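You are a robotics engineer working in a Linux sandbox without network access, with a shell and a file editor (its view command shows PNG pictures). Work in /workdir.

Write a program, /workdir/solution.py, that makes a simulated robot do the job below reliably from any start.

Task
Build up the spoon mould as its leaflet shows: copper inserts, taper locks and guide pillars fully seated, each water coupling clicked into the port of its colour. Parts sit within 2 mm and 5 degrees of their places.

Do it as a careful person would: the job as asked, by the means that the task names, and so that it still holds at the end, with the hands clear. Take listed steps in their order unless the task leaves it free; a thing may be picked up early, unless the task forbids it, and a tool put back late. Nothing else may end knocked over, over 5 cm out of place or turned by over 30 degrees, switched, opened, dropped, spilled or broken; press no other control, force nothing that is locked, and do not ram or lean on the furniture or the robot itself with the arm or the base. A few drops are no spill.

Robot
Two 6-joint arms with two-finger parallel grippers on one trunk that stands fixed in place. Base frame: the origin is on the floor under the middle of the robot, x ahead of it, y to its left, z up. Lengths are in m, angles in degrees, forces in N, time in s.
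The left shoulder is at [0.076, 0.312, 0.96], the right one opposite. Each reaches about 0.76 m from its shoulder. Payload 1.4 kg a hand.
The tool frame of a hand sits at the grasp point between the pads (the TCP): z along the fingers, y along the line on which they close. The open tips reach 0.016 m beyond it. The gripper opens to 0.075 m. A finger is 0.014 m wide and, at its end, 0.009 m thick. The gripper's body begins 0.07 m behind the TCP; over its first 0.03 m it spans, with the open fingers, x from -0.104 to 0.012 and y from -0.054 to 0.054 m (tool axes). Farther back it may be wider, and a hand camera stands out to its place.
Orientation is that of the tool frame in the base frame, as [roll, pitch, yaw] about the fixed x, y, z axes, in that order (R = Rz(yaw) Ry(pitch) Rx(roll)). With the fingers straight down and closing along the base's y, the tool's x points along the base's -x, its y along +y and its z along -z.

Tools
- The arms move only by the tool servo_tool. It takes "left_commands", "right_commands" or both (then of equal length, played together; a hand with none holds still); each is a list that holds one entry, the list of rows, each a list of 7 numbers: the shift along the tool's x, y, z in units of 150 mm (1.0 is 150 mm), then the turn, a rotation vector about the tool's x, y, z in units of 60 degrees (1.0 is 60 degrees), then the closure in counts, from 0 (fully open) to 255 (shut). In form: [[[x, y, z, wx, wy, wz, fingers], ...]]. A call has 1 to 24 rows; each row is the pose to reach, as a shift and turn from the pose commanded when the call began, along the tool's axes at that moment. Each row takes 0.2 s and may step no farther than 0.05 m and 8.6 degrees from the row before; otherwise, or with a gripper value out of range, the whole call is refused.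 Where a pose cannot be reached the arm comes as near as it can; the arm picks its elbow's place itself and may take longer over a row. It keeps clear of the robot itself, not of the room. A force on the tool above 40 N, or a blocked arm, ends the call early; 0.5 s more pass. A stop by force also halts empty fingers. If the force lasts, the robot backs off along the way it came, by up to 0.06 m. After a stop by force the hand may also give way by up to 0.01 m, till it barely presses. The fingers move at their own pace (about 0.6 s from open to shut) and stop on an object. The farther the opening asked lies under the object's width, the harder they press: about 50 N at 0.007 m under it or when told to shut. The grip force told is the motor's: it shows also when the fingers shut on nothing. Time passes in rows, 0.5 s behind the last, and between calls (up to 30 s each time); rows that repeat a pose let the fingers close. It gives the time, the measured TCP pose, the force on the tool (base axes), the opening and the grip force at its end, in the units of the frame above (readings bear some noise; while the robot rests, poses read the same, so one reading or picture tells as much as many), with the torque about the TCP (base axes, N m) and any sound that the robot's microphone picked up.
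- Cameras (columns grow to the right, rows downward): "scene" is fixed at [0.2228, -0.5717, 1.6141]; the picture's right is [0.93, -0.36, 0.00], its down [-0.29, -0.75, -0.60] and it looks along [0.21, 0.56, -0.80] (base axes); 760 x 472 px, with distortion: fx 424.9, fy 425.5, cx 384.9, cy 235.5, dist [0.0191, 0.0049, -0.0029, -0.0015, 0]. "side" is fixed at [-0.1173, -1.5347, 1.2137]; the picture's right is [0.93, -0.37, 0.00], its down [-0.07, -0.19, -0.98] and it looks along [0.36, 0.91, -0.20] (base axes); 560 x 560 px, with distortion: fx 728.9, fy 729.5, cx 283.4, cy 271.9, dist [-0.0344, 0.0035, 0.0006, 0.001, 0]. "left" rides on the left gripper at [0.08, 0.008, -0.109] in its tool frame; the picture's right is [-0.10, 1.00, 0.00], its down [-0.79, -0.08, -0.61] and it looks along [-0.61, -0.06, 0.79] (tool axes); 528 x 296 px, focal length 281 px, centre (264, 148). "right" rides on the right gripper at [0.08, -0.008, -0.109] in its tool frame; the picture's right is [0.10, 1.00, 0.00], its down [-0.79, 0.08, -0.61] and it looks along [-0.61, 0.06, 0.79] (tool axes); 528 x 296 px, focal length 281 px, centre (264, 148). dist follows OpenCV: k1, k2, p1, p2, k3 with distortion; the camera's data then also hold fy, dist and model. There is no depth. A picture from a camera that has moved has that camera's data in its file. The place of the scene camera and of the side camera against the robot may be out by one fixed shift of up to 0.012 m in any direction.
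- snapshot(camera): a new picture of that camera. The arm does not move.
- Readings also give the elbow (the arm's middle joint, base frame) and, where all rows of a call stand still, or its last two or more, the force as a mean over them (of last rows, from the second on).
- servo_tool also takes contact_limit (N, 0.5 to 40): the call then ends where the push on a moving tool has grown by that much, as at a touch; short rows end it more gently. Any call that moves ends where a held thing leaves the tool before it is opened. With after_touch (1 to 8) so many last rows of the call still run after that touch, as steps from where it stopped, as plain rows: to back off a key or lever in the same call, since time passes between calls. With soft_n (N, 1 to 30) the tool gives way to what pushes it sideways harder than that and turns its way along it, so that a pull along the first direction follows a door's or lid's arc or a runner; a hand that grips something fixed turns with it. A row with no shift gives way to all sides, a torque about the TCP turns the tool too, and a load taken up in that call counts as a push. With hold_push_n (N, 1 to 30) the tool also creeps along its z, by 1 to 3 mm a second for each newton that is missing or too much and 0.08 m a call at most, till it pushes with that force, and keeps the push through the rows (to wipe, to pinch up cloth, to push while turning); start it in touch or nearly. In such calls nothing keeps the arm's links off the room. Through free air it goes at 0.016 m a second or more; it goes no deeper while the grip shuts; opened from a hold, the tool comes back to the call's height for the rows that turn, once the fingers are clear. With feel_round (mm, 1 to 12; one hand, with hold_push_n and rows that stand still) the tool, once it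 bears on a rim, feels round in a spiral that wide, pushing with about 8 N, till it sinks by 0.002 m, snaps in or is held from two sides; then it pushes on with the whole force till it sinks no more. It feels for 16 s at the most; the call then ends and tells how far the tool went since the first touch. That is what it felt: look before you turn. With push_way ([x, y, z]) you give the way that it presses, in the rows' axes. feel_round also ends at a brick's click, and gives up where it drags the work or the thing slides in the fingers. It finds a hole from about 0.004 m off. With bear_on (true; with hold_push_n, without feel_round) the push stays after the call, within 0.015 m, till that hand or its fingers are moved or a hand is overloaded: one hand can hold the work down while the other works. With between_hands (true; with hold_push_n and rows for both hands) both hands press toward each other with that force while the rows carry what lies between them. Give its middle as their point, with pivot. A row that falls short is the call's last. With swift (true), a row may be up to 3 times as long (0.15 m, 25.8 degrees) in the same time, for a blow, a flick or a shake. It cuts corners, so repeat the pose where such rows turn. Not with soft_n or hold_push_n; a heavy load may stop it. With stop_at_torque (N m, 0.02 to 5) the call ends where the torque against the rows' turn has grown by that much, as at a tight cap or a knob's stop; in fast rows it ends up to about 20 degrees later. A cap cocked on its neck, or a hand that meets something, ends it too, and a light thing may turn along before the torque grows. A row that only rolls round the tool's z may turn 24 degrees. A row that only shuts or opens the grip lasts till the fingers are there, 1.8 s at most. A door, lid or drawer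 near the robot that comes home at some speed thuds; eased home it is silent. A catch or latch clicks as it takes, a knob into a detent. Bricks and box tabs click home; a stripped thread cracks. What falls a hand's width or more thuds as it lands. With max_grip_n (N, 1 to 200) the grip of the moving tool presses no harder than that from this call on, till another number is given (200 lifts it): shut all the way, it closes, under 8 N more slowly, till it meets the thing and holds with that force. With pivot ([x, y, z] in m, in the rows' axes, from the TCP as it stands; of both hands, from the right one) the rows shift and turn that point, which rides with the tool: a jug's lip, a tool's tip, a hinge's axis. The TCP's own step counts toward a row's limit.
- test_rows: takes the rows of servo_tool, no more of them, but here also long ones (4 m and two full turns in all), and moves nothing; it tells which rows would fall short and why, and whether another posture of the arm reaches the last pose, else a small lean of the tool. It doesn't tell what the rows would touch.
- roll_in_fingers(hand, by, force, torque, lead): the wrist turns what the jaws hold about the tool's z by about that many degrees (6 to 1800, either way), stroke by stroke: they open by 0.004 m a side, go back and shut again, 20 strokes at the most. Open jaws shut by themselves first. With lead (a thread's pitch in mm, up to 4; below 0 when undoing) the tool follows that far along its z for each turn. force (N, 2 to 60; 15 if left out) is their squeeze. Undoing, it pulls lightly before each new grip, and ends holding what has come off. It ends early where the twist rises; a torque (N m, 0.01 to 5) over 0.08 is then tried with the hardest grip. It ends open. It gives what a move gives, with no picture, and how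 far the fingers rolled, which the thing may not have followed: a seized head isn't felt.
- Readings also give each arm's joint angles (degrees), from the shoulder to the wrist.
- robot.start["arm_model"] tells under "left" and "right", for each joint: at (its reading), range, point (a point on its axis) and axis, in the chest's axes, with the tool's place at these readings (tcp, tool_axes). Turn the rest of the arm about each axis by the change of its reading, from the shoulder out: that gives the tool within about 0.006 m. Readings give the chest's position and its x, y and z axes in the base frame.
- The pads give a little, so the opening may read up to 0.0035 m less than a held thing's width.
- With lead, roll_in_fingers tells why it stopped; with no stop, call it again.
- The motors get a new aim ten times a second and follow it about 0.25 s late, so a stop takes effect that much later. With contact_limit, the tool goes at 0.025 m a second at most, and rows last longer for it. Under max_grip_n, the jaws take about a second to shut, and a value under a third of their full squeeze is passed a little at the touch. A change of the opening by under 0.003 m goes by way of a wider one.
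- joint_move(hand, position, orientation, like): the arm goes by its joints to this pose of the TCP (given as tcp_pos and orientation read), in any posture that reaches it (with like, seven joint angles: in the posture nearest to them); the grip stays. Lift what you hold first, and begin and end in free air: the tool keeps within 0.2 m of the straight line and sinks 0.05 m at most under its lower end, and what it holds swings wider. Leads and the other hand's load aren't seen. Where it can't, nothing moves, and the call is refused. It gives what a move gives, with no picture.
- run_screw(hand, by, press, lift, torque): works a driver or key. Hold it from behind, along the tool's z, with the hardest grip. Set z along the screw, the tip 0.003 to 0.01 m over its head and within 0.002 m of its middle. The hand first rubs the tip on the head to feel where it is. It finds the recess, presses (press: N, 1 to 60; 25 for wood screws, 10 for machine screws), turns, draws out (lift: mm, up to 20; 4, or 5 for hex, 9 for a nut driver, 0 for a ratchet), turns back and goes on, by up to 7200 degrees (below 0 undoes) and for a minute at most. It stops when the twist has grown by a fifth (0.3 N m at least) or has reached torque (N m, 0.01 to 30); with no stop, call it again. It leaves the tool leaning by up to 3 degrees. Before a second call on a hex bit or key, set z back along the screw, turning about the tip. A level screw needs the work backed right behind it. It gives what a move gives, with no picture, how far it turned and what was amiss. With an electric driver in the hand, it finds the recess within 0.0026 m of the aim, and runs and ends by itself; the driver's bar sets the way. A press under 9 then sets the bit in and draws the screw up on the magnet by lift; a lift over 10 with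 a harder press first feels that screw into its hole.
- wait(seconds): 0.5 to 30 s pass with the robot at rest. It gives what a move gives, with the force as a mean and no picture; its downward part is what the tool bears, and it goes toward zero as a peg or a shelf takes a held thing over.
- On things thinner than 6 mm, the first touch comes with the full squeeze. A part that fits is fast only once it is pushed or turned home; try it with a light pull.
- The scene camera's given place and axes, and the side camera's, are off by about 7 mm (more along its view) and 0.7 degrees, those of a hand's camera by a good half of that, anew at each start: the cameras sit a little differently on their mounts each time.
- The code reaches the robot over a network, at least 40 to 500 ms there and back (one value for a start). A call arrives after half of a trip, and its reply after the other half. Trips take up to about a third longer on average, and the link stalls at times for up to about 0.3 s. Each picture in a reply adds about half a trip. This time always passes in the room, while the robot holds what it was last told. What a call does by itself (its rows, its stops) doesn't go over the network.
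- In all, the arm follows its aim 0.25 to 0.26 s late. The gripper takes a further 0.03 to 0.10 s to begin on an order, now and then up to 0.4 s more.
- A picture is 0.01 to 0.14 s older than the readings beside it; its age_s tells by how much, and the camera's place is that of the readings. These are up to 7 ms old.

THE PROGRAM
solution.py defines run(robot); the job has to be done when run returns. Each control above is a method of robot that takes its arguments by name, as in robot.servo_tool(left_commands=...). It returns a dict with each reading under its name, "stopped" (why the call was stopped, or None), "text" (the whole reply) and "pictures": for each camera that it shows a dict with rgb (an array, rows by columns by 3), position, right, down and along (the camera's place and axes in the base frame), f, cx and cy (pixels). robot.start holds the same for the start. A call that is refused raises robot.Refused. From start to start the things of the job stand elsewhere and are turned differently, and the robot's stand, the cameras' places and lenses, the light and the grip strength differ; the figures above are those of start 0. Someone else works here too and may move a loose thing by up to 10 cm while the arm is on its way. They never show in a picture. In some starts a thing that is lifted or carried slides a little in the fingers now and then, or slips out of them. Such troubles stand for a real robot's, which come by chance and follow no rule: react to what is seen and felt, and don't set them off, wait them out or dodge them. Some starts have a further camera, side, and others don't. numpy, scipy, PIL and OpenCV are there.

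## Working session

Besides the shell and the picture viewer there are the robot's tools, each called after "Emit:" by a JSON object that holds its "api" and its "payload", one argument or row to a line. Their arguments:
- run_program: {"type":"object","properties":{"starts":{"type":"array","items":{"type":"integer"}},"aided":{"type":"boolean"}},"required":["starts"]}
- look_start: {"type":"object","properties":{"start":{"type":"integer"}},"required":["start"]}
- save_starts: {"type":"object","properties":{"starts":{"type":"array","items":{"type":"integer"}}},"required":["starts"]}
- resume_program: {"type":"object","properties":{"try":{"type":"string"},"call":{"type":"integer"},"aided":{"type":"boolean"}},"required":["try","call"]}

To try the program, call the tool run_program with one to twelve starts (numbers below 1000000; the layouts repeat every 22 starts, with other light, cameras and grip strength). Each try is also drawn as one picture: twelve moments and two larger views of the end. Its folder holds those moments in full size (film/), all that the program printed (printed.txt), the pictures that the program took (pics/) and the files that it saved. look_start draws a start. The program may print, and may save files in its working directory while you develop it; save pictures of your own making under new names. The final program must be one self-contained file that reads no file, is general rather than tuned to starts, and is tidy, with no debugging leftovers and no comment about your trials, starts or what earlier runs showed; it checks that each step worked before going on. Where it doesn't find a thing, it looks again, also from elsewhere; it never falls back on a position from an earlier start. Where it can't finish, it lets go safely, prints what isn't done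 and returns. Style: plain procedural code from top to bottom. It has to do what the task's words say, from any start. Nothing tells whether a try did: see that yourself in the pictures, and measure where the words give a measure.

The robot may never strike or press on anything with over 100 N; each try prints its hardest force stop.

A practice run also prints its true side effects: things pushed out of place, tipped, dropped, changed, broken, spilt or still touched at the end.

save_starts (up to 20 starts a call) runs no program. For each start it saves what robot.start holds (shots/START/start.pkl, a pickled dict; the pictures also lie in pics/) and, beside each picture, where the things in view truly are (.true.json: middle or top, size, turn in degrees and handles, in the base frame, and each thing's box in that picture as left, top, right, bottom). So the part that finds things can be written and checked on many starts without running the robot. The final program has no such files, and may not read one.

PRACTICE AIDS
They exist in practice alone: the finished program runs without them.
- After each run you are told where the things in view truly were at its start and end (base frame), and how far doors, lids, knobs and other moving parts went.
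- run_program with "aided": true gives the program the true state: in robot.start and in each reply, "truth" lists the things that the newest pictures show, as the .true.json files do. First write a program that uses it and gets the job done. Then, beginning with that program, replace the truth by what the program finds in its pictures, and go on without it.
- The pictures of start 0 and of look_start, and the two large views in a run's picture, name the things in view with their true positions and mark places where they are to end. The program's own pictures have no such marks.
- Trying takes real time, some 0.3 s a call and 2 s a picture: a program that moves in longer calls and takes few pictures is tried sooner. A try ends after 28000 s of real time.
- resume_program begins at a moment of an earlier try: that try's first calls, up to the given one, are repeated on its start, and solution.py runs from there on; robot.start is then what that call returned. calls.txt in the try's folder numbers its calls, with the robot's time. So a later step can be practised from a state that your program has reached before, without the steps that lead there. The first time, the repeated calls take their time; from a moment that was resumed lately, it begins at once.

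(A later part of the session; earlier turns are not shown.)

```bash
cd /workdir; cat src/3_see.py src/4_mould.py src/5_parts.py
```

```text
# ---------------------------------------------------------------- pictures and edge fitting

# Corners of one finger in the tool's frame with the grip shut (mm), and the edges that show against the room.
FINGER = np.array([[7, 0, 16], [7, 2.6, 16], [-7, 0, 16], [7, 7.3, -10.6], [7, 22.5, -47], [-42, 1.4, -27.3],
                   [7, 24, -72], [7, 2, -72], [-78, 2, -72]], float)
FINGER_EDGES = [(1, 3, 10, -1), (3, 4, 12, -1), (0, 2, 4, 1), (2, 5, 14, 1), (0, 1, 1, -1)]


def make_view(picture):
    rgb = picture['rgb']
    focal = np.array([picture['f'], picture.get('fy', picture['f'])])
    centre = np.array([picture['cx'], picture['cy']]) - 0.5
    if picture.get('dist') is not None:
        K = np.array([[focal[0], 0, centre[0]], [0, focal[1], centre[1]], [0, 0, 1]])
        rgb = cv2.undistort(rgb, K, np.array(picture['dist'], float))
    axes = Rotation.from_matrix(np.array([picture['right'], picture['down'], picture['along']]).T).as_matrix()
    free = np.zeros(rgb.shape[:2], np.uint8)
    free[3:-3, 3:-3] = 1
    image = cv2.GaussianBlur(np.sqrt(rgb.astype(np.float32) * 255), (0, 0), 0.6)
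    return Record(rgb=rgb, image=image, ridges=edge_field(image, 0.8, 1.3), free=free, focal=focal, centre=centre,
                  pose=frame(axes, picture['position']))


def edge_field(image, before, after):
    """Edge direction (as a doubled angle) weighted by a saturating edge strength."""
    smooth = cv2.GaussianBlur(image, (0, 0), before)
    gx, gy = cv2.Sobel(smooth, -1, 1, 0) / 8, cv2.Sobel(smooth, -1, 0, 1) / 8
    a, b = (gx * gx - gy * gy).sum(2), 2 * (gx * gy).sum(2)
    return cv2.GaussianBlur(np.dstack([a, b]) / (np.hypot(a, b) + 25)[..., None], (0, 0), after)


def project(view, points):
    local = apply(inverse(view.pose), points)
    return local[..., :2] / np.maximum(local[..., 2:], 0.005) * view.focal + view.centre


def sample(image, pixels):
    """Values of an image at pixel places of any shape; zero outside."""
    flat = pixels.reshape(-1, 2).astype(np.float32)
    padded = np.pad(flat, ((0, 1024 - len(flat) % 1024), (0, 0))).reshape(-1, 1024, 2)
    values = cv2.remap(image, padded, None, cv2.INTER_LINEAR)
    return values.reshape(-1, *image.shape[2:])[:len(flat)].reshape(*pixels.shape[:-1], *image.shape[2:])


def cover(view, points, margin=4):
    """Take the picture of a convex body out of what a view may use."""
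    hull = cv2.convexHull(np.clip(project(view, points), -4000, 4000).round().astype(np.int32))
    cv2.fillConvexPoly(view.free, hull, 0)
    cv2.polylines(view.free, [hull], True, 0, 2 * margin)


def corners(low, high):
    return np.array([[x, y, z] for x in (low[0], high[0]) for y in (low[1], high[1]) for z in (low[2], high[2])], float)


def cover_fingers(view, margin):
    half = view.width / MM / 2
    bar = corners((-10, half - 36, -100), (9, half + 24, -64)) * [1, view.arm.side, 1]
    finger = FINGER + [0, half, 0]
    for body in (finger[[0, 1, 2, 3, 5]], finger[[0, 3, 4, 5, 6, 7, 8]]):
        for mirror in (1, -1):
            cover(view, apply(view.pose @ inverse(view.arm.mount), body * [1, mirror, 1] * MM), margin)
    for body in (bar, corners((-30, -50, -95), (8, 50, -73))):
        cover(view, apply(view.pose @ inverse(view.arm.mount), body * MM), margin)


def hand_view(arm, margin=4):
    view = make_view(S.robot.snapshot(camera=arm.name)['pictures'][arm.name])
    view.arm, view.q, view.width, view.pose = arm, arm.q, arm.width, tool_pose(arm) @ arm.mount
    if margin:
        cover_fingers(view, margin)
    keep(view) #DEV
    return view


def line(a, b, count, sign=0):
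    """Edge points as rows of place (mm), direction and sign: 1 if it is brighter on the right of the way."""
    a, b = np.array(a, float), np.array(b, float)
    along = 0.06 + 0.88 * (np.arange(count) + 0.5) / count
    return np.c_[a + (b - a) * along[:, None], np.tile((b - a) / length(b - a), (count, 1)), np.full(count, sign)]


def loop(points, z, spacing, sign=0):
    pairs = zip(points, np.roll(points, -1, 0))
    return np.vstack([line([*a, z], [*b, z], max(2, round(math.dist(a, b) / spacing)), sign) for a, b in pairs])


def oblong(low, high, z, spacing, sign=0):
    return loop(np.array([low[:2], (high[0], low[1]), high[:2], (low[0], high[1])]), z, spacing, sign)


def ring(centre, radius, count, sign=0):
    a = np.arange(count) * 2 * math.pi / count
    spokes = np.c_[np.cos(a), np.sin(a), 0 * a]
    return np.c_[centre + radius * spokes, np.cross(UP, spokes), np.full(count, sign)]


def hidden_by(boxes, points, eye):
    """Which points lie behind any of these boxes, seen from the eye."""
    way = eye - points + 1e-9
    hidden = np.zeros(points.shape[:-1], bool)
    for low, high in boxes:
        a, b = (np.array(low) - points) / way, (np.array(high) - points) / way
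        hidden |= np.maximum(np.minimum(a, b).max(-1), 0) < np.minimum(np.maximum(a, b).min(-1), 1)
    return hidden


def edge_pixels(view, outline, pose):
    """A thing's edge points in space and in the picture, with their normals there and their signs."""
    edges = outline(apply(inverse(pose), view.pose[:3, 3]) / MM)
    points = apply(pose, edges[:, :3] * MM)
    pixels = project(view, points)
    way = project(view, points + 1e-4 * edges[:, 3:6] @ pose[:3, :3].T) - pixels
    way /= length(way)[:, None] + 1e-12
    return points, pixels, np.c_[-way[:, 1], way[:, 0]], edges[:, 6]


def match_edges(view, pixels, normals, signs, reach):
    """Distance along each normal to the likeliest edge within reach, and how far to trust it."""
    steps = np.arange(-reach - 1, reach + 1.01, 0.5)
    rays = pixels[:, None] + normals[:, None] * steps[:, None]
    across = (normals[:, ::-1] * [1, -1])[:, None]
    profile = sum(sample(view.image, rays + across * k) for k in (-1, 0, 1)) / 3
    change = profile[:, 2:] - profile[:, :-2]
    size, steps = length(change), steps[2:-2]
    peak = (size[:, 1:-1] >= size[:, 2:]) & (size[:, 1:-1] > size[:, :-2])
    peak &= (change.sum(2)[:, 1:-1] * signs[:, None] >= 0) & (sample(view.free, rays[:, 2:-2]) > 0)
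    merit = peak * np.sqrt(size[:, 1:-1]) * np.exp(-0.5 * (steps / reach) ** 2)
    best, each = merit.argmax(1), np.arange(len(pixels))
    before, top, after = size[each, best], size[each, best + 1], size[each, best + 2]
    distance = steps[best] + 0.25 * np.clip((before - after) / np.minimum(before - 2 * top + after, -1e-6), -1, 1)
    return distance, (merit.max(1) > 0) * np.clip((top - 2) / 6, 0, 1)


def fit(views, outline, pose, axes, spread, reaches=(5, 4, 3, 2, 2)):
    """Move a thing till its edges lie on those in the views.

    It turns about and shifts along `axes`; spread says how far it is expected to (3 angles, 3 lengths).
    """
    prior = np.diag(1 / np.r_[np.radians(spread[:3]), spread[3:]] ** 2)
    start, total = inverse(axes) @ pose, np.zeros(6)
    for reach in reaches:
        rates, gaps, trust, worth = [], [], [], []
        for view in views:
            points, pixels, normals, signs = edge_pixels(view, outline, pose)
            gap, weight = match_edges(view, pixels, normals, signs, reach)
            local = apply(inverse(view.pose), points)
            depth = np.maximum(local[:, 2:], 0.005)
            slope = normals * view.focal / depth
            slope = np.c_[slope, -(slope * local[:, :2] / depth).sum(1)] @ view.pose[:3, :3].T @ axes[:3, :3]
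            shown = sample(view.free, pixels) > 0
            rates.append(np.c_[np.cross(apply(inverse(axes), points) - total[3:], slope), slope][shown])
            gaps.append(gap[shown])
            trust.append(weight[shown])
            worth.append(weight[shown] / (1 + shown.sum() / 40))
        (rates, gaps, trust, worth), step = map(np.concatenate, (rates, gaps, trust, worth)), np.zeros(6)
        for _ in range(6):
            weight = worth / (1 + ((gaps - rates @ step) / (reach / 2.5)) ** 2) ** 2 / 0.6 ** 2
            information = rates.T @ (rates * weight[:, None])
            step = np.linalg.solve(information + prior, rates.T @ (weight * gaps) - prior @ total)
        total = total + step
        pose = axes @ twist(total) @ start
    share = (trust * (np.abs(gaps) < 1.0)).sum() / max(len(gaps), 1)
    return Record(pose=pose, share=share, count=len(gaps), information=information, moved=total)


def edge_scores(view, outline, pose, moves):
    """For each of many rigid moves of a thing: the summed edge support, and the number of points in view."""
    points, _, normals, _ = edge_pixels(view, outline, pose)
    pixels = project(view, apply_each(moves, points))
    doubled = np.c_[normals[:, 0] ** 2 - normals[:, 1] ** 2, 2 * normals[:, 0] * normals[:, 1]]
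    shown = sample(view.free, pixels)
    return ((sample(view.ridges, pixels) * doubled).sum(2) * shown).sum(1), shown.sum(1)


def move_grid(axes, *ranges):
    """Rigid moves on a grid of three turns (degrees) about and three shifts along these axes."""
    grid = np.stack(np.meshgrid(*ranges, indexing='ij'), -1).reshape(-1, 6)
    moves = np.tile(np.eye(4), (len(grid), 1, 1))
    moves[:, :3, :3] = Rotation.from_rotvec(grid[:, :3], degrees=True).as_matrix()
    moves[:, :3, 3] = grid[:, 3:]
    return axes @ moves @ inverse(axes)


def span(limit, step):
    return np.arange(-round(limit / step), round(limit / step) + 1) * step


def search(views, outline, pose, moves, axes, spread, tries=4):
    """Fit from the best supported of the moves; return the fit that explains most edges."""
    score = sum(edge_scores(view, outline, pose, moves)[0] for view in views)
    probe = np.vstack([edge_pixels(views[0], outline, pose)[0][::9], axes[:3, 3] + 0.1 * axes[:3, 2]])
    pixels = project(views[0], apply_each(moves, probe))
    fits = []
    for _ in range(tries):
        best = score.argmax()
        fits.append(fit(views, outline, moves[best] @ pose, moves[best] @ axes, spread, (6, 4, 3, 2, 2)))
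        score[np.median(length(pixels - pixels[best]), axis=1) < 4] = -1e9
    return max(fits, key=lambda found: found.share * found.count)


# ---------------------------------------------------------------- the mould and the calibration

# Solid blocks of the mould and the two racks beside it: low and high corner, mm.
PLATE = ((-90, -122, -40), (90, 122, 0))
RUNNER = ((-48.2, -12.9, 0), (48.2, 12.9, 10.9))
MANIFOLD = ((-44.4, 127.6, -40), (44.4, 168, -5.9))
BED = ((-90, -146, -40), (90, 171, -26.2))
RACKS = [((-100, -248.6, -40), (100, -200, -13.6)), ((-3.2, 214.1, -40), (93.4, 255, -20))]
# The next work place: its rig, its leaflet and its hoses.
NEIGHBOURS = [((15, -800, -40), (130, -338, 35)), ((150, -800, -40), (360, -410, 230)), ((-195, -800, -40), (-40, -415, -24))]
TABLE_LOW, TABLE_HIGH = np.array([-235, -420]), np.array([300, 315])
COUPLINGS = ('red', 'blue')
SEAT_DEPTH = {'insert': 0.013, 'lock': 0.012, 'red': 0.014, 'blue': 0.014, 'pillar': 0.026, 'thick': 0.026}


def new_places():
    """Where the parts go, in the order of the leaflet; mouth is the middle of the opening (mm)."""
    rows = [('insert', (x, y, 0)) for x in (31, -31) for y in (47, -47)]
    rows += [('lock', (72, 0, 0)), ('lock', (-72, 0, 0)), ('red', (24, 147.8, -5.9)), ('blue', (-24, 147.8, -5.9))]
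    rows += [('pillar', (66, 102, 0)), ('pillar', (66, -102, 0)), ('pillar', (-66, 102, 0)), ('thick', (-66, -102, 0))]
    return [Record(kind=kind, mouth=np.array(mouth, float), part=None, misses=0) for kind, mouth in rows]


def mouth_pose(place):
    """A part's pose just as it enters its place."""
    return frame(rot_z(math.copysign(90, place.mouth[1])), place.mouth * MM)


def seat_pose(place):
    return shifted(mouth_pose(place), -UP * SEAT_DEPTH[place.kind])


def rim(edges, chamfer, eye):
    """The dark edge of a chamfered opening: the chamfer's foot where its face shows, else its top."""
    inward = np.cross(UP, edges[:, 3:6])
    shows = ((eye - edges[:, :3]) * (inward + UP)).sum(1) > 0
    edges[:, :3] -= chamfer * np.where(shows[:, None], UP, inward)
    return edges


def mould_outline(eye):
    """The edges of the mould, its racks and the parts that are home, as far as they show from the eye."""
    edges = [oblong(*PLATE, 0, 9), oblong(*RUNNER, RUNNER[1][2], 8), oblong(*MANIFOLD, MANIFOLD[1][2], 8, -1),
             oblong(*BED, BED[1][2], 12)] + [oblong(low, high, high[2], 12, -1) for low, high in RACKS]
    blocks = [RUNNER, MANIFOLD, (PLATE[0], (90, 122, -3))] + RACKS
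    for place in S.places:
        x, y, _ = place.mouth
        if place.kind == 'insert':
            sides = oblong((x - 19.2, y - 31.2), (x + 19.2, y + 31.2), 0, 6.5, 1)
            sides = sides[(sides[:, :2] - [x, y]) @ [-1, 1] * np.sign(y) < 40]
            edges.append(sides if place.part else rim(sides, 1.5, eye))
        elif place.kind in COUPLINGS:
            edges.append(ring(place.mouth, 15.1, 18, 1))
        elif not place.part:
            edges.append(rim(ring(place.mouth, 7.9 if place.kind == 'pillar' else 9.9, 16, 1), 1.3, eye))
        if place.part:
            R, foot = seat_pose(place)[:3, :3], seat_pose(place)[:3, 3] / MM
            own = place.part.shape.outline((eye - foot) @ R)[::2]
            own = own[own[:, 2] > SEAT_DEPTH[place.kind] / MM - 0.1]
            edges.append(np.c_[own[:, :3] @ R.T + foot, own[:, 3:6] @ R.T, own[:, 6]])
            core = [1, 1, 1] if place.kind == 'insert' else [0.7, 0.7, 1]
            blocks += [np.sort(np.multiply(box, core) @ R.T, 0) + foot for box in place.part.shape.boxes]
    edges = np.vstack(edges)
    return edges[~hidden_by([(np.add(low, 0.3), np.add(high, -0.3)) for low, high in blocks], edges[:, :3], eye)]


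def find_mould(view):
    """The mould's pose in the base frame from a fixed camera's picture, or None."""
    cell, half = 0.003, 54
    x, y = np.meshgrid(np.arange(0.1, 1.0, cell), np.arange(-0.6, 0.6, cell))
    above = sample(view.image, project(view, np.dstack([x, y, np.full_like(x, PLATE_HEIGHT)])))
    field = edge_field(above, 0.3, 0.6)
    edges = mould_outline(np.array([0, 0, 1000.0]))
    edges = edges[np.abs(edges[:, 2]) < 3]
    found = []
    for yaw in range(-90, 90, 3):
        cells = np.round(edges[:, :3] @ rot_z(yaw).T * MM / cell).astype(int) + half
        way = edges[:, 3:6] @ rot_z(yaw).T
        pattern = np.zeros((2 * half + 1, 2 * half + 1, 2), np.float32)
        pattern[cells[:, 1], cells[:, 0]] = np.c_[way[:, 1] ** 2 - way[:, 0] ** 2, -2 * way[:, 0] * way[:, 1]]
        _, score, _, (i, j) = cv2.minMaxLoc(cv2.matchTemplate(field, pattern, cv2.TM_CCORR))
        for flip in (0, 180):
            pose = frame(rot_z(yaw + flip), [x[0, i + half], y[j + half, 0], PLATE_HEIGHT])
            found.append((score / len(edges) + 0.3 * np.clip(port_contrast(view, pose), -0.3, 0.3), pose))
    pose = max(found, key=lambda pair: pair[0])[1]
    best = fit([view], mould_outline, pose, pose, [0.7, 0.7, 3, 0.01, 0.01, 0.005], (3, 2, 2, 1.5))
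    S.log.append(('mould', best.share, port_contrast(view, best.pose))) #DEV
    return best.pose if best.share > 0.45 and port_contrast(view, best.pose) > 0.1 else None


def port_contrast(view, pose):
    """How much redder the red port's ring is than the blue one's."""
    colours = [sample(view.image, project(view, apply(pose, ring(place.mouth, 11, 16)[:, :3] * MM))).mean(0)
               for place in S.places if place.kind in COUPLINGS]
    red, blue = [(c[0] - c[2]) / (c.mean() + 1) for c in colours]
    return red - blue


def finger_outline(eye):
    return np.vstack([line((FINGER[a] + [0, 37.5, 0]) * [1, m, 1], (FINGER[b] + [0, 37.5, 0]) * [1, m, 1], count, sign * m)
                      for m in (1, -1) for a, b, count, sign in FINGER_EDGES])


def measure_mount(arm, views):
    """Where the camera sits on the hand, from pictures of the open fingers. False if they are not found."""
    bare = [Record(**{**vars(view), 'pose': arm.mount, 'free': np.ones_like(view.free)}) for view in views]
    axes = frame(arm.mount[:3, :3])
    moves = move_grid(axes, 0, 0, 0, span(0.010, MM), span(0.010, MM), span(0.018, 3 * MM))
    found = search(bare, finger_outline, np.eye(4), moves, axes, [0.3, 0.3, 0.3, 0.005, 0.005, 0.008], 2)
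    S.log.append(('mount', arm.name, found.share)) #DEV
    if found.share > 0.6:
        arm.mount = inverse(found.pose) @ arm.mount
    return found.share > 0.6


def sight_mould(view, doubts):
    """Correct a hand view's pose by the mould in it, searching ever wider (degrees). Returns the fit, or None."""
    for doubt in doubts:
        moves = move_grid(view.pose, span(doubt, 0.5), span(doubt, 0.5), span(0.7 * doubt, 2), 0, 0, 0)
        spread = np.repeat([1, 0.005], 3) * (0.6 if doubt < 4 else 3)
        found = search([view], mould_outline, np.eye(4), moves, view.pose, spread, min(8, len(moves)))
        found = fit([view], mould_outline, found.pose, view.pose, spread) if doubt else found
        S.log.append(('sight', view.arm.name, doubt, found.share, found.count, untwist(inverse(view.pose) @ found.pose @ view.pose))) #DEV
        if found.share > 0.7 and found.count > (35 if doubt < 4 else 100):
            view.pose = inverse(found.pose) @ view.pose
            return found
    return None


def calibrate(arm):
    """Fit where an arm stands, its joint offsets and the set of its hand to its sightings of the mould."""
    usual = np.r_[0, math.radians(-0.93), np.zeros(13), -0.0018, 0, -0.0021]
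    spread = np.r_[np.radians([0.5, 0.6, 1.5]), 0.012, 0.012, 0.003, [1.8] * 6, np.radians([0.2] * 3), [0.001] * 3]
    shoulder = frame(p=[0.06, 0.3 * arm.side, 0.96])

    def misfit(scaled):
        x = usual + scaled * spread
        arm.base = twist(np.r_[0, 0, x[2:6]]) @ S.base @ shoulder @ frame(turn([x[0], x[1], 0])) @ inverse(shoulder)
        arm.offset, arm.wrist = x[6:12], twist(x[12:])
        errors = []
        for sight in arm.sights:
            gap = inverse(sight.pose) @ unfixed_pose(arm, sight.q) @ arm.mount
            error = sight.weight @ np.r_[cv2.Rodrigues(gap[:3, :3])[0].ravel(), gap[:3, 3]]
            errors.append(error / (1 + (error @ error) / 30) ** 0.25)
        return np.concatenate(errors + [scaled])

    arm.calibration = least_squares(misfit, arm.calibration, method='lm', max_nfev=200, xtol=1e-4, ftol=1e-4).x
    misfit(arm.calibration)


# ---------------------------------------------------------------- the parts

def turned_outline(profile, sign):
    """Outline of a turned part with this profile of (height, radius), mm. The outside is to the right of the way."""
    heights, radii = np.array(profile, float).T
    slopes = np.arctan2(np.diff(radii), np.diff(heights) + 1e-9)
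    bulges = np.diff(np.r_[math.pi / 2, slopes, -math.pi / 2]) < -0.3
    rims = np.vstack([ring((0, 0, z), r, max(14, round(3 * r))) for z, r in zip(heights[bulges], radii[bulges])])
    depths = np.linspace(-1, 1, 49)[:, None] ** 3 * 40 + np.linspace(-1, 1, 49)[:, None] * 20

    def outline(eye):
        edges, out = [rims], [rims[:, :3] * [1, 1, 0]]
        for (z0, r0), (z1, r1) in zip(profile, profile[1:]):
            cosine = (r0 + (r1 - r0) / max(z1 - z0, 1e-6) * (eye[2] - z0)) / max(length(eye[:2]), 1e-6)
            if z1 - z0 > 2.9 and abs(cosine) < 1:
                for way in (1, -1):
                    spoke = rot_z(bearing(eye) + way * math.degrees(math.acos(cosine)))[:, 0]
                    edges.append(line(spoke * r0 + UP * z0, spoke * r1 + UP * z1, max(3, round((z1 - z0) / 2.5)), 0))
                    out.append(np.tile(spoke, (len(edges[-1]), 1)))
        edges, out = np.vstack(edges), np.vstack(out)
        sight = (edges[:, :3] - eye) / length(edges[:, :3] - eye)[:, None]
        rays = edges[:, None, :3] + sight[:, None] * depths
        inside = length(rays[..., :2]) < np.interp(rays[..., 2], heights + 1e-6 * np.arange(len(heights)), radii, 0, 0) - 0.3
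        edges[:, 3:6] *= np.sign((np.cross(sight, edges[:, 3:6]) * out).sum(1) + 1e-9)[:, None]
        edges[:, 6] = sign
        return edges[~inside.any(1)]

    return outline


def turned_shape(profile, bodies, weight, sign=0):
    """bodies are the plain cylinders that stand for it when keeping clear: bottom, top and radius."""
    points = np.vstack([ring((0, 0, z), r, 10)[:, :3] for a, b, r in bodies for z in np.linspace(a, b, 2 + int(b - a) // 10)])
    flanks = [line((0, way * r0, z0), (0, way * r1, z1), round((z1 - z0) / 6 + 0.3))
              for (z0, r0), (z1, r1) in zip(profile, profile[1:]) for way in (1, -1) if z1 - z0 > 2.9]
    ends = [line((0, -r / 2, z), (0, r / 2, z), 2) for z, r in (profile[0], profile[-1])]
    return Record(outline=turned_outline(profile, sign), points=points * MM, weight=weight, height=profile[-1][0] * MM,
                  sketch=np.vstack(flanks + ends), bodies=bodies, boxes=[((-r, -r, a), (r, r, b)) for a, b, r in bodies])


def pillar_shape(r, weight):
    profile = [(0, r - 1.5), (1.5, r), (26, r), (26, r + 3), (30, r + 3), (30, r), (68, r), (74.5, r - 1.3), (76, r - 2.8)]
    return turned_shape(profile, [(0, 26, r), (26, 30, r + 3), (30, 76, r)], weight)


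def coupling_shape():
    profile = [(0, 3.6), (1.5, 4.8), (14, 4.8), (14, 8.8), (15, 9.4), (31, 9.4), (32, 8.7), (32, 4.7), (37, 4.7), (38, 3.9),
               (41, 3.9), (42, 4.4), (45.2, 4.4), (46, 3.8)]
    return turned_shape(profile, [(0, 14, 5), (14, 32, 10), (32, 46, 4.5)], 0.4)


# An insert seen from above, with its bowl towards +x (mm).
INSERT = np.array([(-31, -19), (31, -19), (31, 8.5), (20.5, 19), (-31, 19)], float)
INSERT_HEIGHT = 24
BOWL = np.array([(-27, 4.2), (-11.5, 6.8), (-5, 11), (5, 12.7), (15, 11), (22, 6.5), (25, 0)])
BOWL_EDGES = loop(np.vstack([BOWL, BOWL[-2::-1] * [1, -1]]), INSERT_HEIGHT, 4)


def insert_outline(eye):
    ways = np.roll(INSERT, -1, 0) - INSERT
    facing = ((eye[:2] - INSERT) * ways[:, ::-1] * [1, -1]).sum(1) > 0
    edges = [BOWL_EDGES] if eye[2] > INSERT_HEIGHT + 0.3 * length(eye) else []
    for i, (a, b) in enumerate(zip(INSERT, np.roll(INSERT, -1, 0))):
        for z, seen in ((INSERT_HEIGHT, eye[2] > INSERT_HEIGHT), (0.8, eye[2] < 0)):
            if seen or facing[i]:
                edges.append(line([*a, z], [*b, z], round(math.dist(a, b) / 3.5)))
        if facing[i] != facing[i - 1]:
            edges.append(line([*a, 0], [*a, INSERT_HEIGHT], 8))
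    return np.vstack(edges)


def insert_shape():
    box = ((-31, -19, 0), (31, 19, INSERT_HEIGHT))
    points = np.vstack([loop(INSERT, z, 9)[:, :3] for z in (0, 12, 24)] + [np.c_[INSERT, np.full(5, z)] for z in (0, 24)])
    sketch = np.vstack([loop(INSERT, z, 14) for z in (0, INSERT_HEIGHT)] + [line([*a, 0], [*a, INSERT_HEIGHT], 2) for a in INSERT])
    return Record(outline=insert_outline, sketch=sketch, points=points * MM, weight=4.0, height=INSERT_HEIGHT * MM, boxes=[box])


SHAPES = {'insert': insert_shape(), 'red': coupling_shape(), 'blue': coupling_shape(),
          'lock': turned_shape([(0, 8.5), (1.3, 9.8), (12, 9.8), (12, 12.9), (22.5, 12.9), (22.5, 10), (33.5, 7.7), (34.5, 7)],
                               [(0, 12, 10), (12, 22, 13.5), (22, 35, 10.5)], 1.0, 1),
          'pillar': pillar_shape(8, 1.2), 'thick': pillar_shape(10, 1.8)}
```

```bash
cd /workdir; cat src/6_room.py src/7_find.py
```

```text
# ---------------------------------------------------------------- keeping clear

# The robot's beam and the feet of its arms, with a berth (base frame, mm).
TRUNK = [((-100, -460, 600), (195, 460, 850)), ((-30, 220, 850), (150, 380, 1040)), ((-30, -380, 850), (150, -220, 1040))]
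# The leaflet's face in a frame of its own, whose z runs up the sheet from the middle of its lower edge.
LEAFLET, LEAFLET_LEAN = ((0, -210, 0), (60, 210, 297)), 27


def filled(low, high, spacing):
    """Points all over the faces of a box."""
    axes = [np.linspace(a, b, max(2, math.ceil((b - a) / spacing) + 1)) for a, b in zip(low, high)]
    points = np.stack(np.meshgrid(*axes), -1).reshape(-1, 3)
    return points[((points == low) | (points == high)).any(1)]


def finger_points():
    """Points on the wedge of one finger (mm)."""
    points = []
    for z in (16, 11, 6, 0, -6, -13, -21, -30, -42, -55, -70):
        far, thick = max(-7 - 1.1 * (16 - z), -100), np.interp(z, [-47, -11, 16], [23, 9.5, 8])
        points += [(x, y, z) for x in np.linspace(7, far, min(3 + (16 - z) // 9, 8)) for y in (0, thick)]
    points += [(7, np.interp(z, [-47, -11], [23, 9.5]) * share, z) for z in (-17, -26, -36, -48) for share in (0.2, 0.7)]
    return np.array(points)


FINGER_POINTS = finger_points()
# The gripper's body, its neck, the camera's stalk and the camera.
BODY_POINTS = np.vstack([filled((-104, -55, -100), (12, 55, -65), 18), filled((-76, -32, -205), (-12, 32, -119), 22),
                         filled((14, -10, -126), (80, 10, -114), 20),
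                         filled((-20, -11, -17), (20, 11, -1), 14) @ rot_y(-38).T[[1, 0, 2]] + [80, 0, -109]])
# The wrist's motor, which does not roll with the hand, measured from the axis of that roll.
ROLL_AXIS, MOTOR_POINTS = np.array([-44, 0, 0]), filled((-95, -32, -205), (-60, 32, -138), 28)


def fingers_at(width):
    finger = FINGER_POINTS * MM + [0, width / 2, 0]
    return np.vstack([finger, finger * [1, -1, 1]])


def hand_points(width):
    motors = [(MOTOR_POINTS @ rot_z(roll) + ROLL_AXIS) * MM for roll in (-90, 0, 90)]
    return np.vstack([fingers_at(width), BODY_POINTS * MM] + motors)


def block(pose, low, high, round_=False):
    """An obstacle: a box in a frame of its own (mm), or the upright cylinder inside that box."""
    middle = apply(pose, np.add(low, high) / 2 * MM)
    return Record(inward=inverse(frame(pose[:3, :3], middle)), middle=middle, half=np.subtract(high, low) / 2 * MM, round=round_)


def arm_blocks(arm):
    """An arm as obstacles, with the berth that the robot itself insists on."""
    M, (elbow, wrist, _) = tool_pose(arm), links(arm.side, arm.q)
    along = rot_z(bearing(wrist - elbow)) @ rot_y(-math.degrees(math.asin((wrist - elbow)[2] / FOREARM)))
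    return [block(M, (-130, -100, -260), (40, 100, -45)), block(M, (-70, -70, -45), (30, 70, 40)),
            block(M, (40, -45, -150), (125, 45, -75)), block(arm.base @ frame(along, elbow), (-60, -65, -75), (310, 65, 65))]


def part_blocks(part):
    return [block(part.pose, *box, part.kind != 'insert') for box in part.shape.boxes]


def fixtures():
    things = [block(np.eye(4), *box) for box in [PLATE, RUNNER, MANIFOLD, BED] + RACKS + NEIGHBOURS]
    return things + [block(S.base, *box) for box in TRUNK] + ([] if S.leaflet is None else [block(S.leaflet, *LEAFLET)])


def bodies(*without):
    return [body for part in S.parts if part.pose is not None and all(part is not one for one in without)
            for body in part_blocks(part)]


def scenery(without=None):
    return fixtures() + bodies(without)


def obstacles(arm, without=None):
    """All that an arm has to keep clear of."""
    return scenery(without) + arm_blocks(other_arm(arm))


def hidden(things, points, eye):
    """Which points lie behind any of these things, seen from the eye."""
    middle, behind = points.mean(0), np.zeros(len(points), bool)
    size, way = length(points - middle).max(), eye - middle
    for thing in things:
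        nearest = middle + way * np.clip((thing.middle - middle) @ way / (way @ way), 0, 1)
        if length(thing.middle - nearest) < length(thing.half) + size:
            behind |= hidden_by([(MM - thing.half, thing.half - MM)], apply(thing.inward, points), apply(thing.inward, eye))
    return behind


def distances(thing, points):
    out = np.abs(apply(thing.inward, points)) - thing.half
    if thing.round:
        out = np.stack([length(out[..., :2] + thing.half[:2]) - thing.half[0], out[..., 2]], -1)
    return length(np.maximum(out, 0)) + np.minimum(out.max(-1), 0)


def clearance(points, things, enough=0.03, floor=TABLE):
    """Smallest distance from the points to the table or a thing, up to what is enough."""
    least = min(enough, points[:, 2].min() - floor)
    low, high = points.min(0), points.max(0)
    for thing in things:
        if length(np.clip(thing.middle, low, high) - thing.middle) < length(thing.half) + least:
            least = min(least, distances(thing, points).min())
    return least


def carried_points(arm):
    points = hand_points(arm.width)
    return points if arm.held is None else np.vstack([points, apply(arm.held.in_hand, arm.held.shape.points)])


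def upright_path(arm, q, rise):
    """Joint angles on the way up from these, drawing in where the elbow would else get too straight; or None."""
    M, path = tool_pose(arm, q), []
    inward = rot_z(bearing(shoulder_of(arm) - M[:3, 3]))[:, 0]
    for height in np.linspace(0, rise, 1 + math.ceil(rise / 0.025))[1:]:
        choices = (reach_near(arm, shifted(M, UP * height + inward * draw)) for draw in np.arange(0, 0.07, 0.003))
        path.append(next((one for one in choices if one is not None and one[2] > min(EASY_ELBOW, q[2] + 100 * height)), None))
    return None if any(one is None for one in path) else path


def route(arm, goal):
    """Up, across and down to the goal's joint angles, no higher than the things on the way demand."""
    here, there, points, things = tool_pose(arm), tool_pose(arm, goal), carried_points(arm), obstacles(arm, arm.held)
    ends = [clearance(apply(M, points), things) for M in (here, there)]
    best, best_room = joint_line(arm.q, goal), -1.0
    floor = TABLE + 0.062 * (length((there - here)[:2, 3]) > 0.06)
    for height in np.arange(min(here[2, 3], there[2, 3]), 0.26, 0.02):
        up, down = (upright_path(arm, q, max(0.0, height - M[2, 3])) for q, M in ((arm.q, here), (goal, there)))
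        if up is None or down is None:
            continue
        start, end = ([arm.q] + up)[-1], ([goal] + down)[-1]
        room = min(clearance(apply(tool_pose(arm, q), points), things, floor=floor) for q in [start] + joint_line(start, end, 2.5))
        if room > best_room:
            best, best_room = up + joint_line(start, end) + ([goal] + down)[-2::-1], room
        if room > 0.022 or (room > 0.8 * min(ends) > 0.004 and np.abs(end - start).max() < 6):
            break
    return best


def travel(arm, M):
    """Take a hand to a pose, with the other arm out of the way unless it holds a part.

    Rows count from the robot's own aim, which may creep; the closing joint move pins it down again.
    """
    if other_arm(arm).held is None:
        park(other_arm(arm))
    arm.fix = frame(p=-UP * SAG * (arm.held.shape.weight if arm.held else 0))
    follow(arm, route(arm, reach(arm, M)))
    joint_move(arm, arm.aim)


def rest_joints(arm):
    return backward(arm.side, frame(hand_axes(0, 0), [0.25, 0.42 * arm.side, 1.0]))


def parked(arm):
    return np.abs(arm.q - rest_joints(arm)).max() < 6


def park(arm):
    if not parked(arm):
        follow(arm, route(arm, rest_joints(arm)))


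def viewpoint(arm, target, distance, steepness, swing=0.0, heading=None, across=(0, 0, 0)):
    """A pose of the hand from which its camera sees the target clear of the fingers, or None.

    It looks down by about `steepness`, along `heading` or else turned by `swing` from straight out,
    and squarely to the direction `across`.
    """
    heading = bearing(target - shoulder_of(arm)) + swing if heading is None else heading
    grid = np.meshgrid(heading + span(90, 15), np.arange(-40, 66, 5), span(90, 30), span(0.45, 0.45), (0.85, 1, 1.15, 1.3, 1.5, 1.8))
    headings, tilts, rolls, asides, scales = (x.ravel() for x in grid)
    hands = np.tile(np.eye(4), (len(tilts), 1, 1))
    hands[:, :3, :3] = Rotation.from_euler('ZYZ', np.c_[headings, 180 - tilts, rolls], degrees=True).as_matrix()
    rays = np.einsum('nij,nj->ni', (hands @ arm.mount)[:, :3, :3], np.c_[asides, -0.22 + 0 * asides, 1 + 0 * asides])
    rays /= length(rays)[:, None]
    eyes = target - rays * distance * scales[:, None]
    hands[:, :3, 3] = eyes - (hands @ arm.mount)[:, :3, 3]
    slopes, turns = np.degrees(np.arcsin(-rays[:, 2])), np.degrees(np.arctan2(*(rays @ rot_z(heading))[:, 1::-1].T))
    cost = np.abs(turns) * math.cos(math.radians(steepness)) / 14 + np.abs(slopes - steepness) / 10 + np.abs(scales - 1) / 0.2
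    cost += np.abs(rolls) / 45 + np.abs(asides) / 0.35 + 25 * np.abs(rays @ across)
    cost += 5 * hidden_by([PLATE, MANIFOLD] + RACKS, eyes / MM, target / MM)
    q, spare = true_joints(arm, hands)
    possible = np.flatnonzero((spare.min(1) > 5) & (q[:, 2] > EASY_ELBOW) & (slopes > 10))
    points, things = carried_points(arm), obstacles(arm, arm.held)
    for M in hands[possible[np.argsort(cost[possible])[:400]]]:
        if clearance(apply(M, points), things, 0.05) > S.caution:
            return M
    return None


# ---------------------------------------------------------------- finding things on the table

UNSEEN, OTHER, GREEN, STEEL, COPPER, DARK, RED, BLUE = range(8)
SURE = 0.62
# For each kind: its colour, and points inside it (mm) that show in that colour from all sides.
COLOURS = {'insert': (COPPER, [(x, y, 13) for x in (-21, 0, 19) for y in (-10, 10)]),
           'lock': (DARK, [(0, 0, 7), (0, 0, 17), (0, 0, 26)]),
           'red': (RED, [(0, 0, 20), (0, 0, 24)]), 'blue': (BLUE, [(0, 0, 20), (0, 0, 24)]),
           'pillar': (STEEL, [(0, 0, 28), (0, 0, 66), (0, 0, 72)]), 'thick': (STEEL, [(0, 0, 28), (0, 0, 66), (0, 0, 72)])}
LYING_LEANS = {'lock': (90,), 'red': (62, 90, 118), 'blue': (62, 90, 118), 'pillar': (94,), 'thick': (94,)}


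def tints(view):
    """Redness, blueness and brightness of each pixel, as logarithms."""
    c = np.log(cv2.GaussianBlur(view.rgb.astype(np.float32), (0, 0), 0.7) + 6)
    return np.dstack([c[..., 0] - c[..., 1], c[..., 2] - c[..., 1], c[..., 1]])


def table_grid(step, height=0.0):
    x, y = np.meshgrid(*(np.arange(a * MM, b * MM, step) for a, b in zip(TABLE_LOW, TABLE_HIGH)), indexing='ij')
    return np.c_[x.ravel(), y.ravel(), np.full(x.size, TABLE + height)]


def in_sight(view, points, things):
    seen = (sample(view.free, project(view, points)) > 0) & (apply(inverse(view.pose), points)[:, 2] > 0.04)
    if seen.any():
        seen[seen] = ~hidden(things, points[seen], view.pose[:3, 3])
    return seen


def table_colour(views):
    """The table's tints in these views of one camera."""
    points, things = table_grid(0.01), scenery()
    points = points[points[:, 0] < 0.1]
    return np.median(np.vstack([sample(tints(view), project(view, points[in_sight(view, points, things)])) for view in views]), 0)


def label(view):
    """Sort a view's pixels by their colour against the table's."""
    red, blue, light = np.moveaxis(tints(view) - view.arm.table, 2, 0)
    view.labels = np.select([red > 0.75, (red < -0.2) & (blue - red > 0.55), (light < -1.05) & (np.abs(red) < 0.4) & (blue < 0.45),
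                             (red > 0.24) & (blue < 0.04), (np.abs(red) > 0.3) | (np.abs(blue) > 0.3), red + blue > 0.09],
                            [RED, BLUE, DARK, COPPER, OTHER, STEEL], GREEN).astype(np.uint8)


def colours_at(views, points, things):
    """The colour that each view shows at each point."""
    found = np.zeros((len(views), len(points)), int)
    for row, view in zip(found, views):
        seen = in_sight(view, points, things)
        columns, rows = project(view, points[seen]).round().astype(int).T
        row[seen] = view.labels[rows, columns]
    return found


def find_leaflet(views):
    """The leaflet's pose, from where the green of the table ends at its edges."""
    rims = [((0, y, 0), (0, 0, 5)) for y in range(-200, 201, 25)]
    rims += [((0, 210 * way, z), (0, -5 * way, 0)) for way in (1, -1) for z in range(8, 70, 12)]
    places, inward = np.array(rims).transpose(1, 0, 2) * MM
    things = [block(np.eye(4), *box) for box in [PLATE] + RACKS + NEIGHBOURS]
    middle = np.array([0.0, 0.15, 0.0])
    for limits, steps in (((9, 0.056, 0.16), (3, 0.008, 0.01)), ((2, 0.006, 0.015), (1, 0.002, 0.003))):
        grid = middle + np.stack(np.meshgrid(*map(span, limits, steps)), -1).reshape(-1, 3)
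        poses = np.array([frame(rot_z(yaw) @ rot_y(LEAFLET_LEAN), (x, y, TABLE)) for yaw, x, y in grid])
        inner, outer = (colours_at(views, apply_each(poses, places + way * inward).reshape(-1, 3), things) for way in (1, -1))
        score = ((inner == STEEL) & (outer == GREEN)).reshape(len(views), len(grid), -1).sum((0, 2))
        middle = grid[score.argmax()]
    S.log.append(('leaflet', middle, score.max())) #DEV
    return poses[score.argmax()]


def heart(kind):
    """The point of a part that shows its colour most surely."""
    return {'insert': 13, 'lock': 17, 'red': 22, 'blue': 22}.get(kind, 70) * MM * UP


def rests(kind, fallen):
    """The poses in which a part can rest with its heart above the origin."""
    if kind == 'insert':
        turns = [np.eye(3), rot_x(90), rot_x(-90), rot_x(180), rot_y(90), rot_y(-90)] if fallen else [np.eye(3)]
    else:
        turns = [rot_y(tilt) for tilt in LYING_LEANS[kind]] if fallen else [np.eye(3)]
    poses = []
    for R in turns:
        middle, low = R @ heart(kind), (SHAPES[kind].points @ R.T)[:, 2].min()
        yaws = range(0, 360 if fallen else 180, 15) if fallen or kind == 'insert' else [0]
        poses += [frame(rot_z(yaw)) @ frame(R, -np.r_[middle[:2], low]) for yaw in yaws]
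    return poses


def open_outline(shape, pose, things):
    """A part's outline without the edges that other things hide when it is near this pose."""
    def outline(eye):
        edges = shape.outline(eye)
        return edges[~hidden(things, apply(pose, edges[:, :3] * MM), apply(pose, eye * MM))]
    return outline


def colour_share(views, kind, poses, things):
    """For each pose of a part, how well the views agree with its colour."""
    colour, probes = COLOURS[kind]
    points = apply_each(poses, np.array(probes) * MM)
    found = colours_at(views, points.reshape(-1, 3), things).reshape(len(views), len(poses), -1)
    return ((found == colour).sum((0, 2)) / ((found != UNSEEN).sum((0, 2)) + 0.5 * len(probes)))


def nearest_views(views, point, things, count):
    seeing = [view for view in views if in_sight(view, point[None], things)[0]]
    return sorted(seeing, key=lambda view: length(view.pose[:3, 3] - point))[:count]


def floor_under(points):
    """Height of what a part would rest on at these places."""
    heights = np.full(len(points), TABLE)
    pockets = [(place.mouth - (19, 31, 0), place.mouth + (19, 31, 11 if place.part else -13)) for place in S.places[:4]]
    for low, high in [BED, PLATE, MANIFOLD, RUNNER] + RACKS + pockets:
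        heights[((points[:, :2] > np.array(low[:2]) * MM) & (points[:, :2] < np.array(high[:2]) * MM)).all(1)] = high[2] * MM
    return heights


def open_cells(step):
    """Places where a loose part may be."""
    cells = table_grid(step)
    sheet = apply(inverse(S.leaflet), cells)
    cells[:, 2] = floor_under(cells)
    return cells[(sheet[:, 0] < 0) | (np.abs(sheet[:, 1]) > 0.212)]


def mark_known(view, things):
    """Mark in a view how far off the known things are, where the bare table should show, and where no known edge runs."""
    (height, width), eye = view.free.shape, view.pose[:3, 3]
    pixels = np.mgrid[:height:2, :width:2][::-1].reshape(2, -1).T + 0.5
    rays = view.pose[:3, :3] @ np.c_[(pixels - view.centre) / view.focal, np.ones(len(pixels))].T
    depths = table = (TABLE - eye[2]) / np.minimum(rays[2], -0.01)
    for thing in things:
        ways, start = thing.inward[:3, :3] @ rays + 1e-9, apply(thing.inward, eye)[:, None]
        a, b = (-thing.half[:, None] - start) / ways, (thing.half[:, None] - start) / ways
        enters, leaves = np.minimum(a, b).max(0), np.maximum(a, b).min(0)
        depths = np.where((0 < enters) & (enters < leaves), np.minimum(depths, enters), depths)
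    spots = (eye + (rays * table).T)[:, :2] / MM
    bare = (depths == table) & (spots > TABLE_LOW).all(1) & (spots < TABLE_HIGH).all(1)
    depths, bare = (x.reshape(-1, (width + 1) // 2).astype(np.float32) for x in (depths, bare))
    edges = np.abs(cv2.Laplacian(1 / depths, -1, borderType=cv2.BORDER_REPLICATE)) * depths > 0.003
    maps = (depths, cv2.erode(bare, np.ones((5, 5))), edges.astype(np.uint8))
    depths, bare, edges = (cv2.resize(x, (width, height), interpolation=cv2.INTER_NEAREST) for x in maps)
    _, pixels, normals, _ = edge_pixels(view, mould_outline, np.eye(4))
    strokes = pixels[:, None] + normals[:, None, ::-1] * [[4, -4], [-4, 4]]
    cv2.polylines(edges, np.clip(strokes, -4000, 4000).round().astype(np.int32), False, 1, 3)
    view.depths, view.bare, view.plain = depths * view.free, bare > 0, edges == 0


def expect(views):
    things = scenery()
    for view in views:
        mark_known(view, things)


def glance(view, points):
    """Rows and columns of points in a marked view, and which of them show."""
    local = apply(inverse(view.pose), points)
    pixels = local[..., :2] / np.maximum(local[..., 2:], 0.005) * view.focal + view.centre
    columns, rows = np.moveaxis(np.clip(pixels + 0.5, 0, np.subtract(view.free.shape[::-1], 1)).astype(int), -1, 0)
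    return (rows, columns), (0.04 < local[..., 2]) & (local[..., 2] < view.depths[rows, columns] + 0.002)


def colour_votes(views, colour, points):
    """For each point, in how many views it has this colour and in how many it shows."""
    votes = np.zeros((2, *points.shape[:-1]))
    for view in views:
        where, shows = glance(view, points)
        votes += shows & (view.labels[where] == colour), shows
    return votes


def sketch_votes(view, kind, poses):
    """For each pose of a part, how well the new edges and colours in a view bear it out, and by how many points."""
    shape, colour, poses = SHAPES[kind], COLOURS[kind][0], poses.copy()
    if kind != 'insert':
        poses[:, :3, 1] = np.cross(poses[:, :3, 2], view.pose[:3, 3] - poses[:, :3, 3])
        poses[:, :3, 1] /= length(poses[:, :3, 1])[:, None]
    points, ahead = (apply_each(poses, (shape.sketch[:, :3] + step * shape.sketch[:, 3:6]) * MM) for step in (0, 1))
    (where, shows), (x, y) = glance(view, points), np.moveaxis(project(view, ahead) - project(view, points), -1, 0)
    ridges = view.ridges[where]
    support = (ridges[..., 0] * (y * y - x * x) - 2 * ridges[..., 1] * x * y) / (x * x + y * y + 1e-9) * view.plain[where]
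    where, _ = glance(view, apply_each(poses, shape.sketch[:, :3] * MM * [0.5, 0.5, 0.9] + UP * 0.05 * shape.height))
    support += 0.3 * ((view.labels[where] == colour) & (view.bare[where] | (colour != STEEL)))
    return np.array([(support * shows).sum(1), shows.sum(1)]) * np.minimum(1, 0.25 / length(poses[:, :3, 3] - view.pose[:3, 3])) ** 2


def ball_heights(field, radius):
    """Over each cell of a distance field, the height at which the middle of a ball comes to rest."""
    heights = (FIELD_LOW[2] + FIELD_STEP * np.arange(FIELD_SIZE[2])).astype(np.float32)
    return np.maximum(np.where(field < radius, heights + np.minimum(radius - field, FIELD_STEP), -1).max(2), TABLE + radius)


def propped_poses(shape, cells, field):
    """For each heading and cell, the pose in which a turned part lies lowest with its middle over the cell."""
    balls = [(z * MM - shape.height / 2, r) for a, b, r in shape.bodies for z in np.linspace(a + 2, b - 2, 1 + (b - a) // 9)]
    floors = {r: ball_heights(field, r * MM) for _, r in balls}
    for yaw in np.arange(0, 360, 7.5):
        turns = np.array([rot_z(yaw) @ rot_y(tilt) for tilt in range(30, 151, 4)])
        axes = turns[:, :, 2]
        heights = np.max([sample(floors[r], ((cells[:, None] + axes * z - FIELD_LOW) / FIELD_STEP)[..., 1::-1]) - axes[:, 2] * z
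                          for z, r in balls], 0)
        poses = np.tile(np.eye(4), (len(cells), 1, 1))
        poses[:, :3, :3] = turns[heights.argmin(1)]
        poses[:, :3, 3] = np.c_[cells[:, :2], heights.min(1)] - poses[:, :3, 2] * shape.height / 2
        yield poses


def guesses(views, kind, fallen, cells):
    """Likely poses of a part of this kind over these cells, the best first."""
    shape, postures, (colour, probes) = SHAPES[kind], rests(kind, fallen), COLOURS[kind]
    rises = np.arange(0.01, 0.04, 0.008) if fallen else [apply(postures[0], heart(kind))[2]]
    agree, show = colour_votes(views, colour, cells[:, None] + np.outer(rises, UP))
    cells = cells[(agree / (show + 0.5)).max(1) > 0.4]
    resting = (shifted(np.tile(posture, (len(cells), 1, 1)), cells) for posture in postures)
    propped = propped_poses(shape, cells, distance_field(bodies(), S.field)) if fallen and kind != 'insert' else []
    best = []
    for poses in chain(resting, propped) if len(cells) else []:
        agree, show = colour_votes(views, colour, apply_each(poses, np.array(probes) * MM)).sum(2)
        poses = poses[agree / (show + 0.5 * len(probes)) > 0.35]
        support, count = votes = np.zeros((2, len(poses)))
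        for view in views:
            near = glance(view, apply_each(poses, np.array(probes) * MM))[1].any(1) & (length(poses[:, :3, 3] - view.pose[:3, 3]) < 0.5)
            votes[:, near] += sketch_votes(view, kind, poses[near])
        score = support / (count + 15)
        order = np.argsort(-score)
        _, firsts = np.unique(np.floor(poses[order, :2, 3] / 0.02), return_index=True, axis=0)
        best += [(score[i], poses[i].copy()) for i in order[firsts] if score[i] > 0.03]
    return np.array([pose for _, pose in sorted(best, key=lambda pair: -pair[0])]).reshape(-1, 4, 4)


def grounding(found, things):
    """1 for a part that rests on something, less the more it floats or is sunk; it may be sunk in an open place."""
    gap = clearance(apply(found.pose, found.shape.points), things)
    in_place = any(not place.part and length((found.spot - place.mouth * MM)[:2]) < 0.03 for place in S.places)
    return 1 - np.clip(((gap if in_place else abs(gap)) - 0.002) / 0.015, 0, 0.4)


def fit_part(views, kind, pose, things, loose=False):
    """Fit a resting part to the views; loose if it may lean on something."""
    middle = apply(pose, heart(kind))
    near = nearest_views(views, middle, things, 8)
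    if not near:
        return Record(kind=kind, shape=SHAPES[kind], pose=pose, support=0.0, merit=0.0, colour=0.0, views=0, spot=middle)
    tip, rise = (8, 0.003) if loose else (0.1, 0.0005)
    found = fit(near, open_outline(SHAPES[kind], pose, things), pose, frame(p=middle), [tip, tip, 8, 0.004, 0.004, rise], (4, 3, 2, 2))
    found.kind, found.shape, found.views = kind, SHAPES[kind], len(near)
    found.spot = apply(found.pose, UP * found.shape.height / 2)
    found.colour = colour_share(views, kind, found.pose[None], things)[0]
    found.support = found.share * found.count / (found.count + 20) * grounding(found, things)
    found.merit = found.support * min(1, found.colour / 0.5)
    return found


def best_of(finds):
    return max(finds, key=lambda found: found.merit)


def fit_leaning(views, found, things):
    """A better fit of a part, if there is one among the ways in which it may be propped up."""
    axes, near = frame(p=found.spot), nearest_views(views, found.spot, things, 5)
    if not near:
        return found
    moves = move_grid(axes, span(24, 12), span(24, 12), span(12, 12), span(0.006, 0.003), span(0.006, 0.003), np.arange(-0.009, 0.016, 0.003))
    pose = search(near, open_outline(found.shape, found.pose, things), found.pose, moves, axes, [8, 8, 8, 0.004, 0.004, 0.004], 5).pose
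    other = fit_part(views, found.kind, pose, things, True)
    return other if other.merit > found.merit + 0.04 else found


def best_variant(views, kinds, pose, things, loose):
    """The best reading of the same edges: either way round, and as any of these kinds."""
    centre = frame(p=UP * SHAPES[kinds[0]].height / 2)
    turns = [rot_z(180), rot_x(180), rot_y(180)] if kinds[0] == 'insert' else [rot_x(180)]
    poses = [pose] + [pose @ centre @ frame(R) @ inverse(centre) for R in turns]
    fits = [fit_part(views, kind, other, things, loose) for kind in kinds for other in poses if loose or lean(other) < 20]
    for found in fits if kinds[0] == 'insert' else []:
        found.merit = found.support * min(1, max(one.colour for one in fits) / 0.5)
    for found in fits: found.fits = sorted(round(one.merit, 2) for one in fits)[::-1] #DEV
    return best_of(fits)


def find_parts(views, kinds, fallen, count, cells):
    """Up to so many parts of these like kinds that no known part accounts for, the surest first."""
    things, taken, found, kind = scenery(), bodies(), [], kinds[0]
    poses, shape, tries = guesses(views, kind, fallen, cells), SHAPES[kind], 0
    while len(poses) and tries < count + 8 and sum(one.merit > SURE for one in found) < count:
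        middles = poses[:, :2, 3] + poses[:, :2, 2] * shape.height / 2
        close, upmost = length(middles - middles[0]) < 0.012, np.abs(poses[:, 2, :3]).argmax(1)
        rivals = [[pose for pose in poses[close & (upmost == axis)][:3] if clearance(apply(pose, shape.points), taken, floor=-1) > -0.003]
                  for axis in range(3)]
        roughs = [best_of(fit_part(views, kind, pose, things, fallen) for pose in group) for group in rivals if group]
        poses, tries = poses[~close], tries + bool(roughs)
        if not roughs:
            continue
        if fallen and tries < 4 and best_of(roughs).merit < 0.75:
            roughs = [fit_leaning(views, rough, things) for rough in roughs]
        rough = best_of(roughs)
        best = best_variant(views, kinds, rough.pose, things, fallen) if rough.merit > 0.3 else rough
        if best.merit > 0.4:
            found, taken = found + [best], taken + part_blocks(best)
    return sorted(found, key=lambda one: -one.merit)
```

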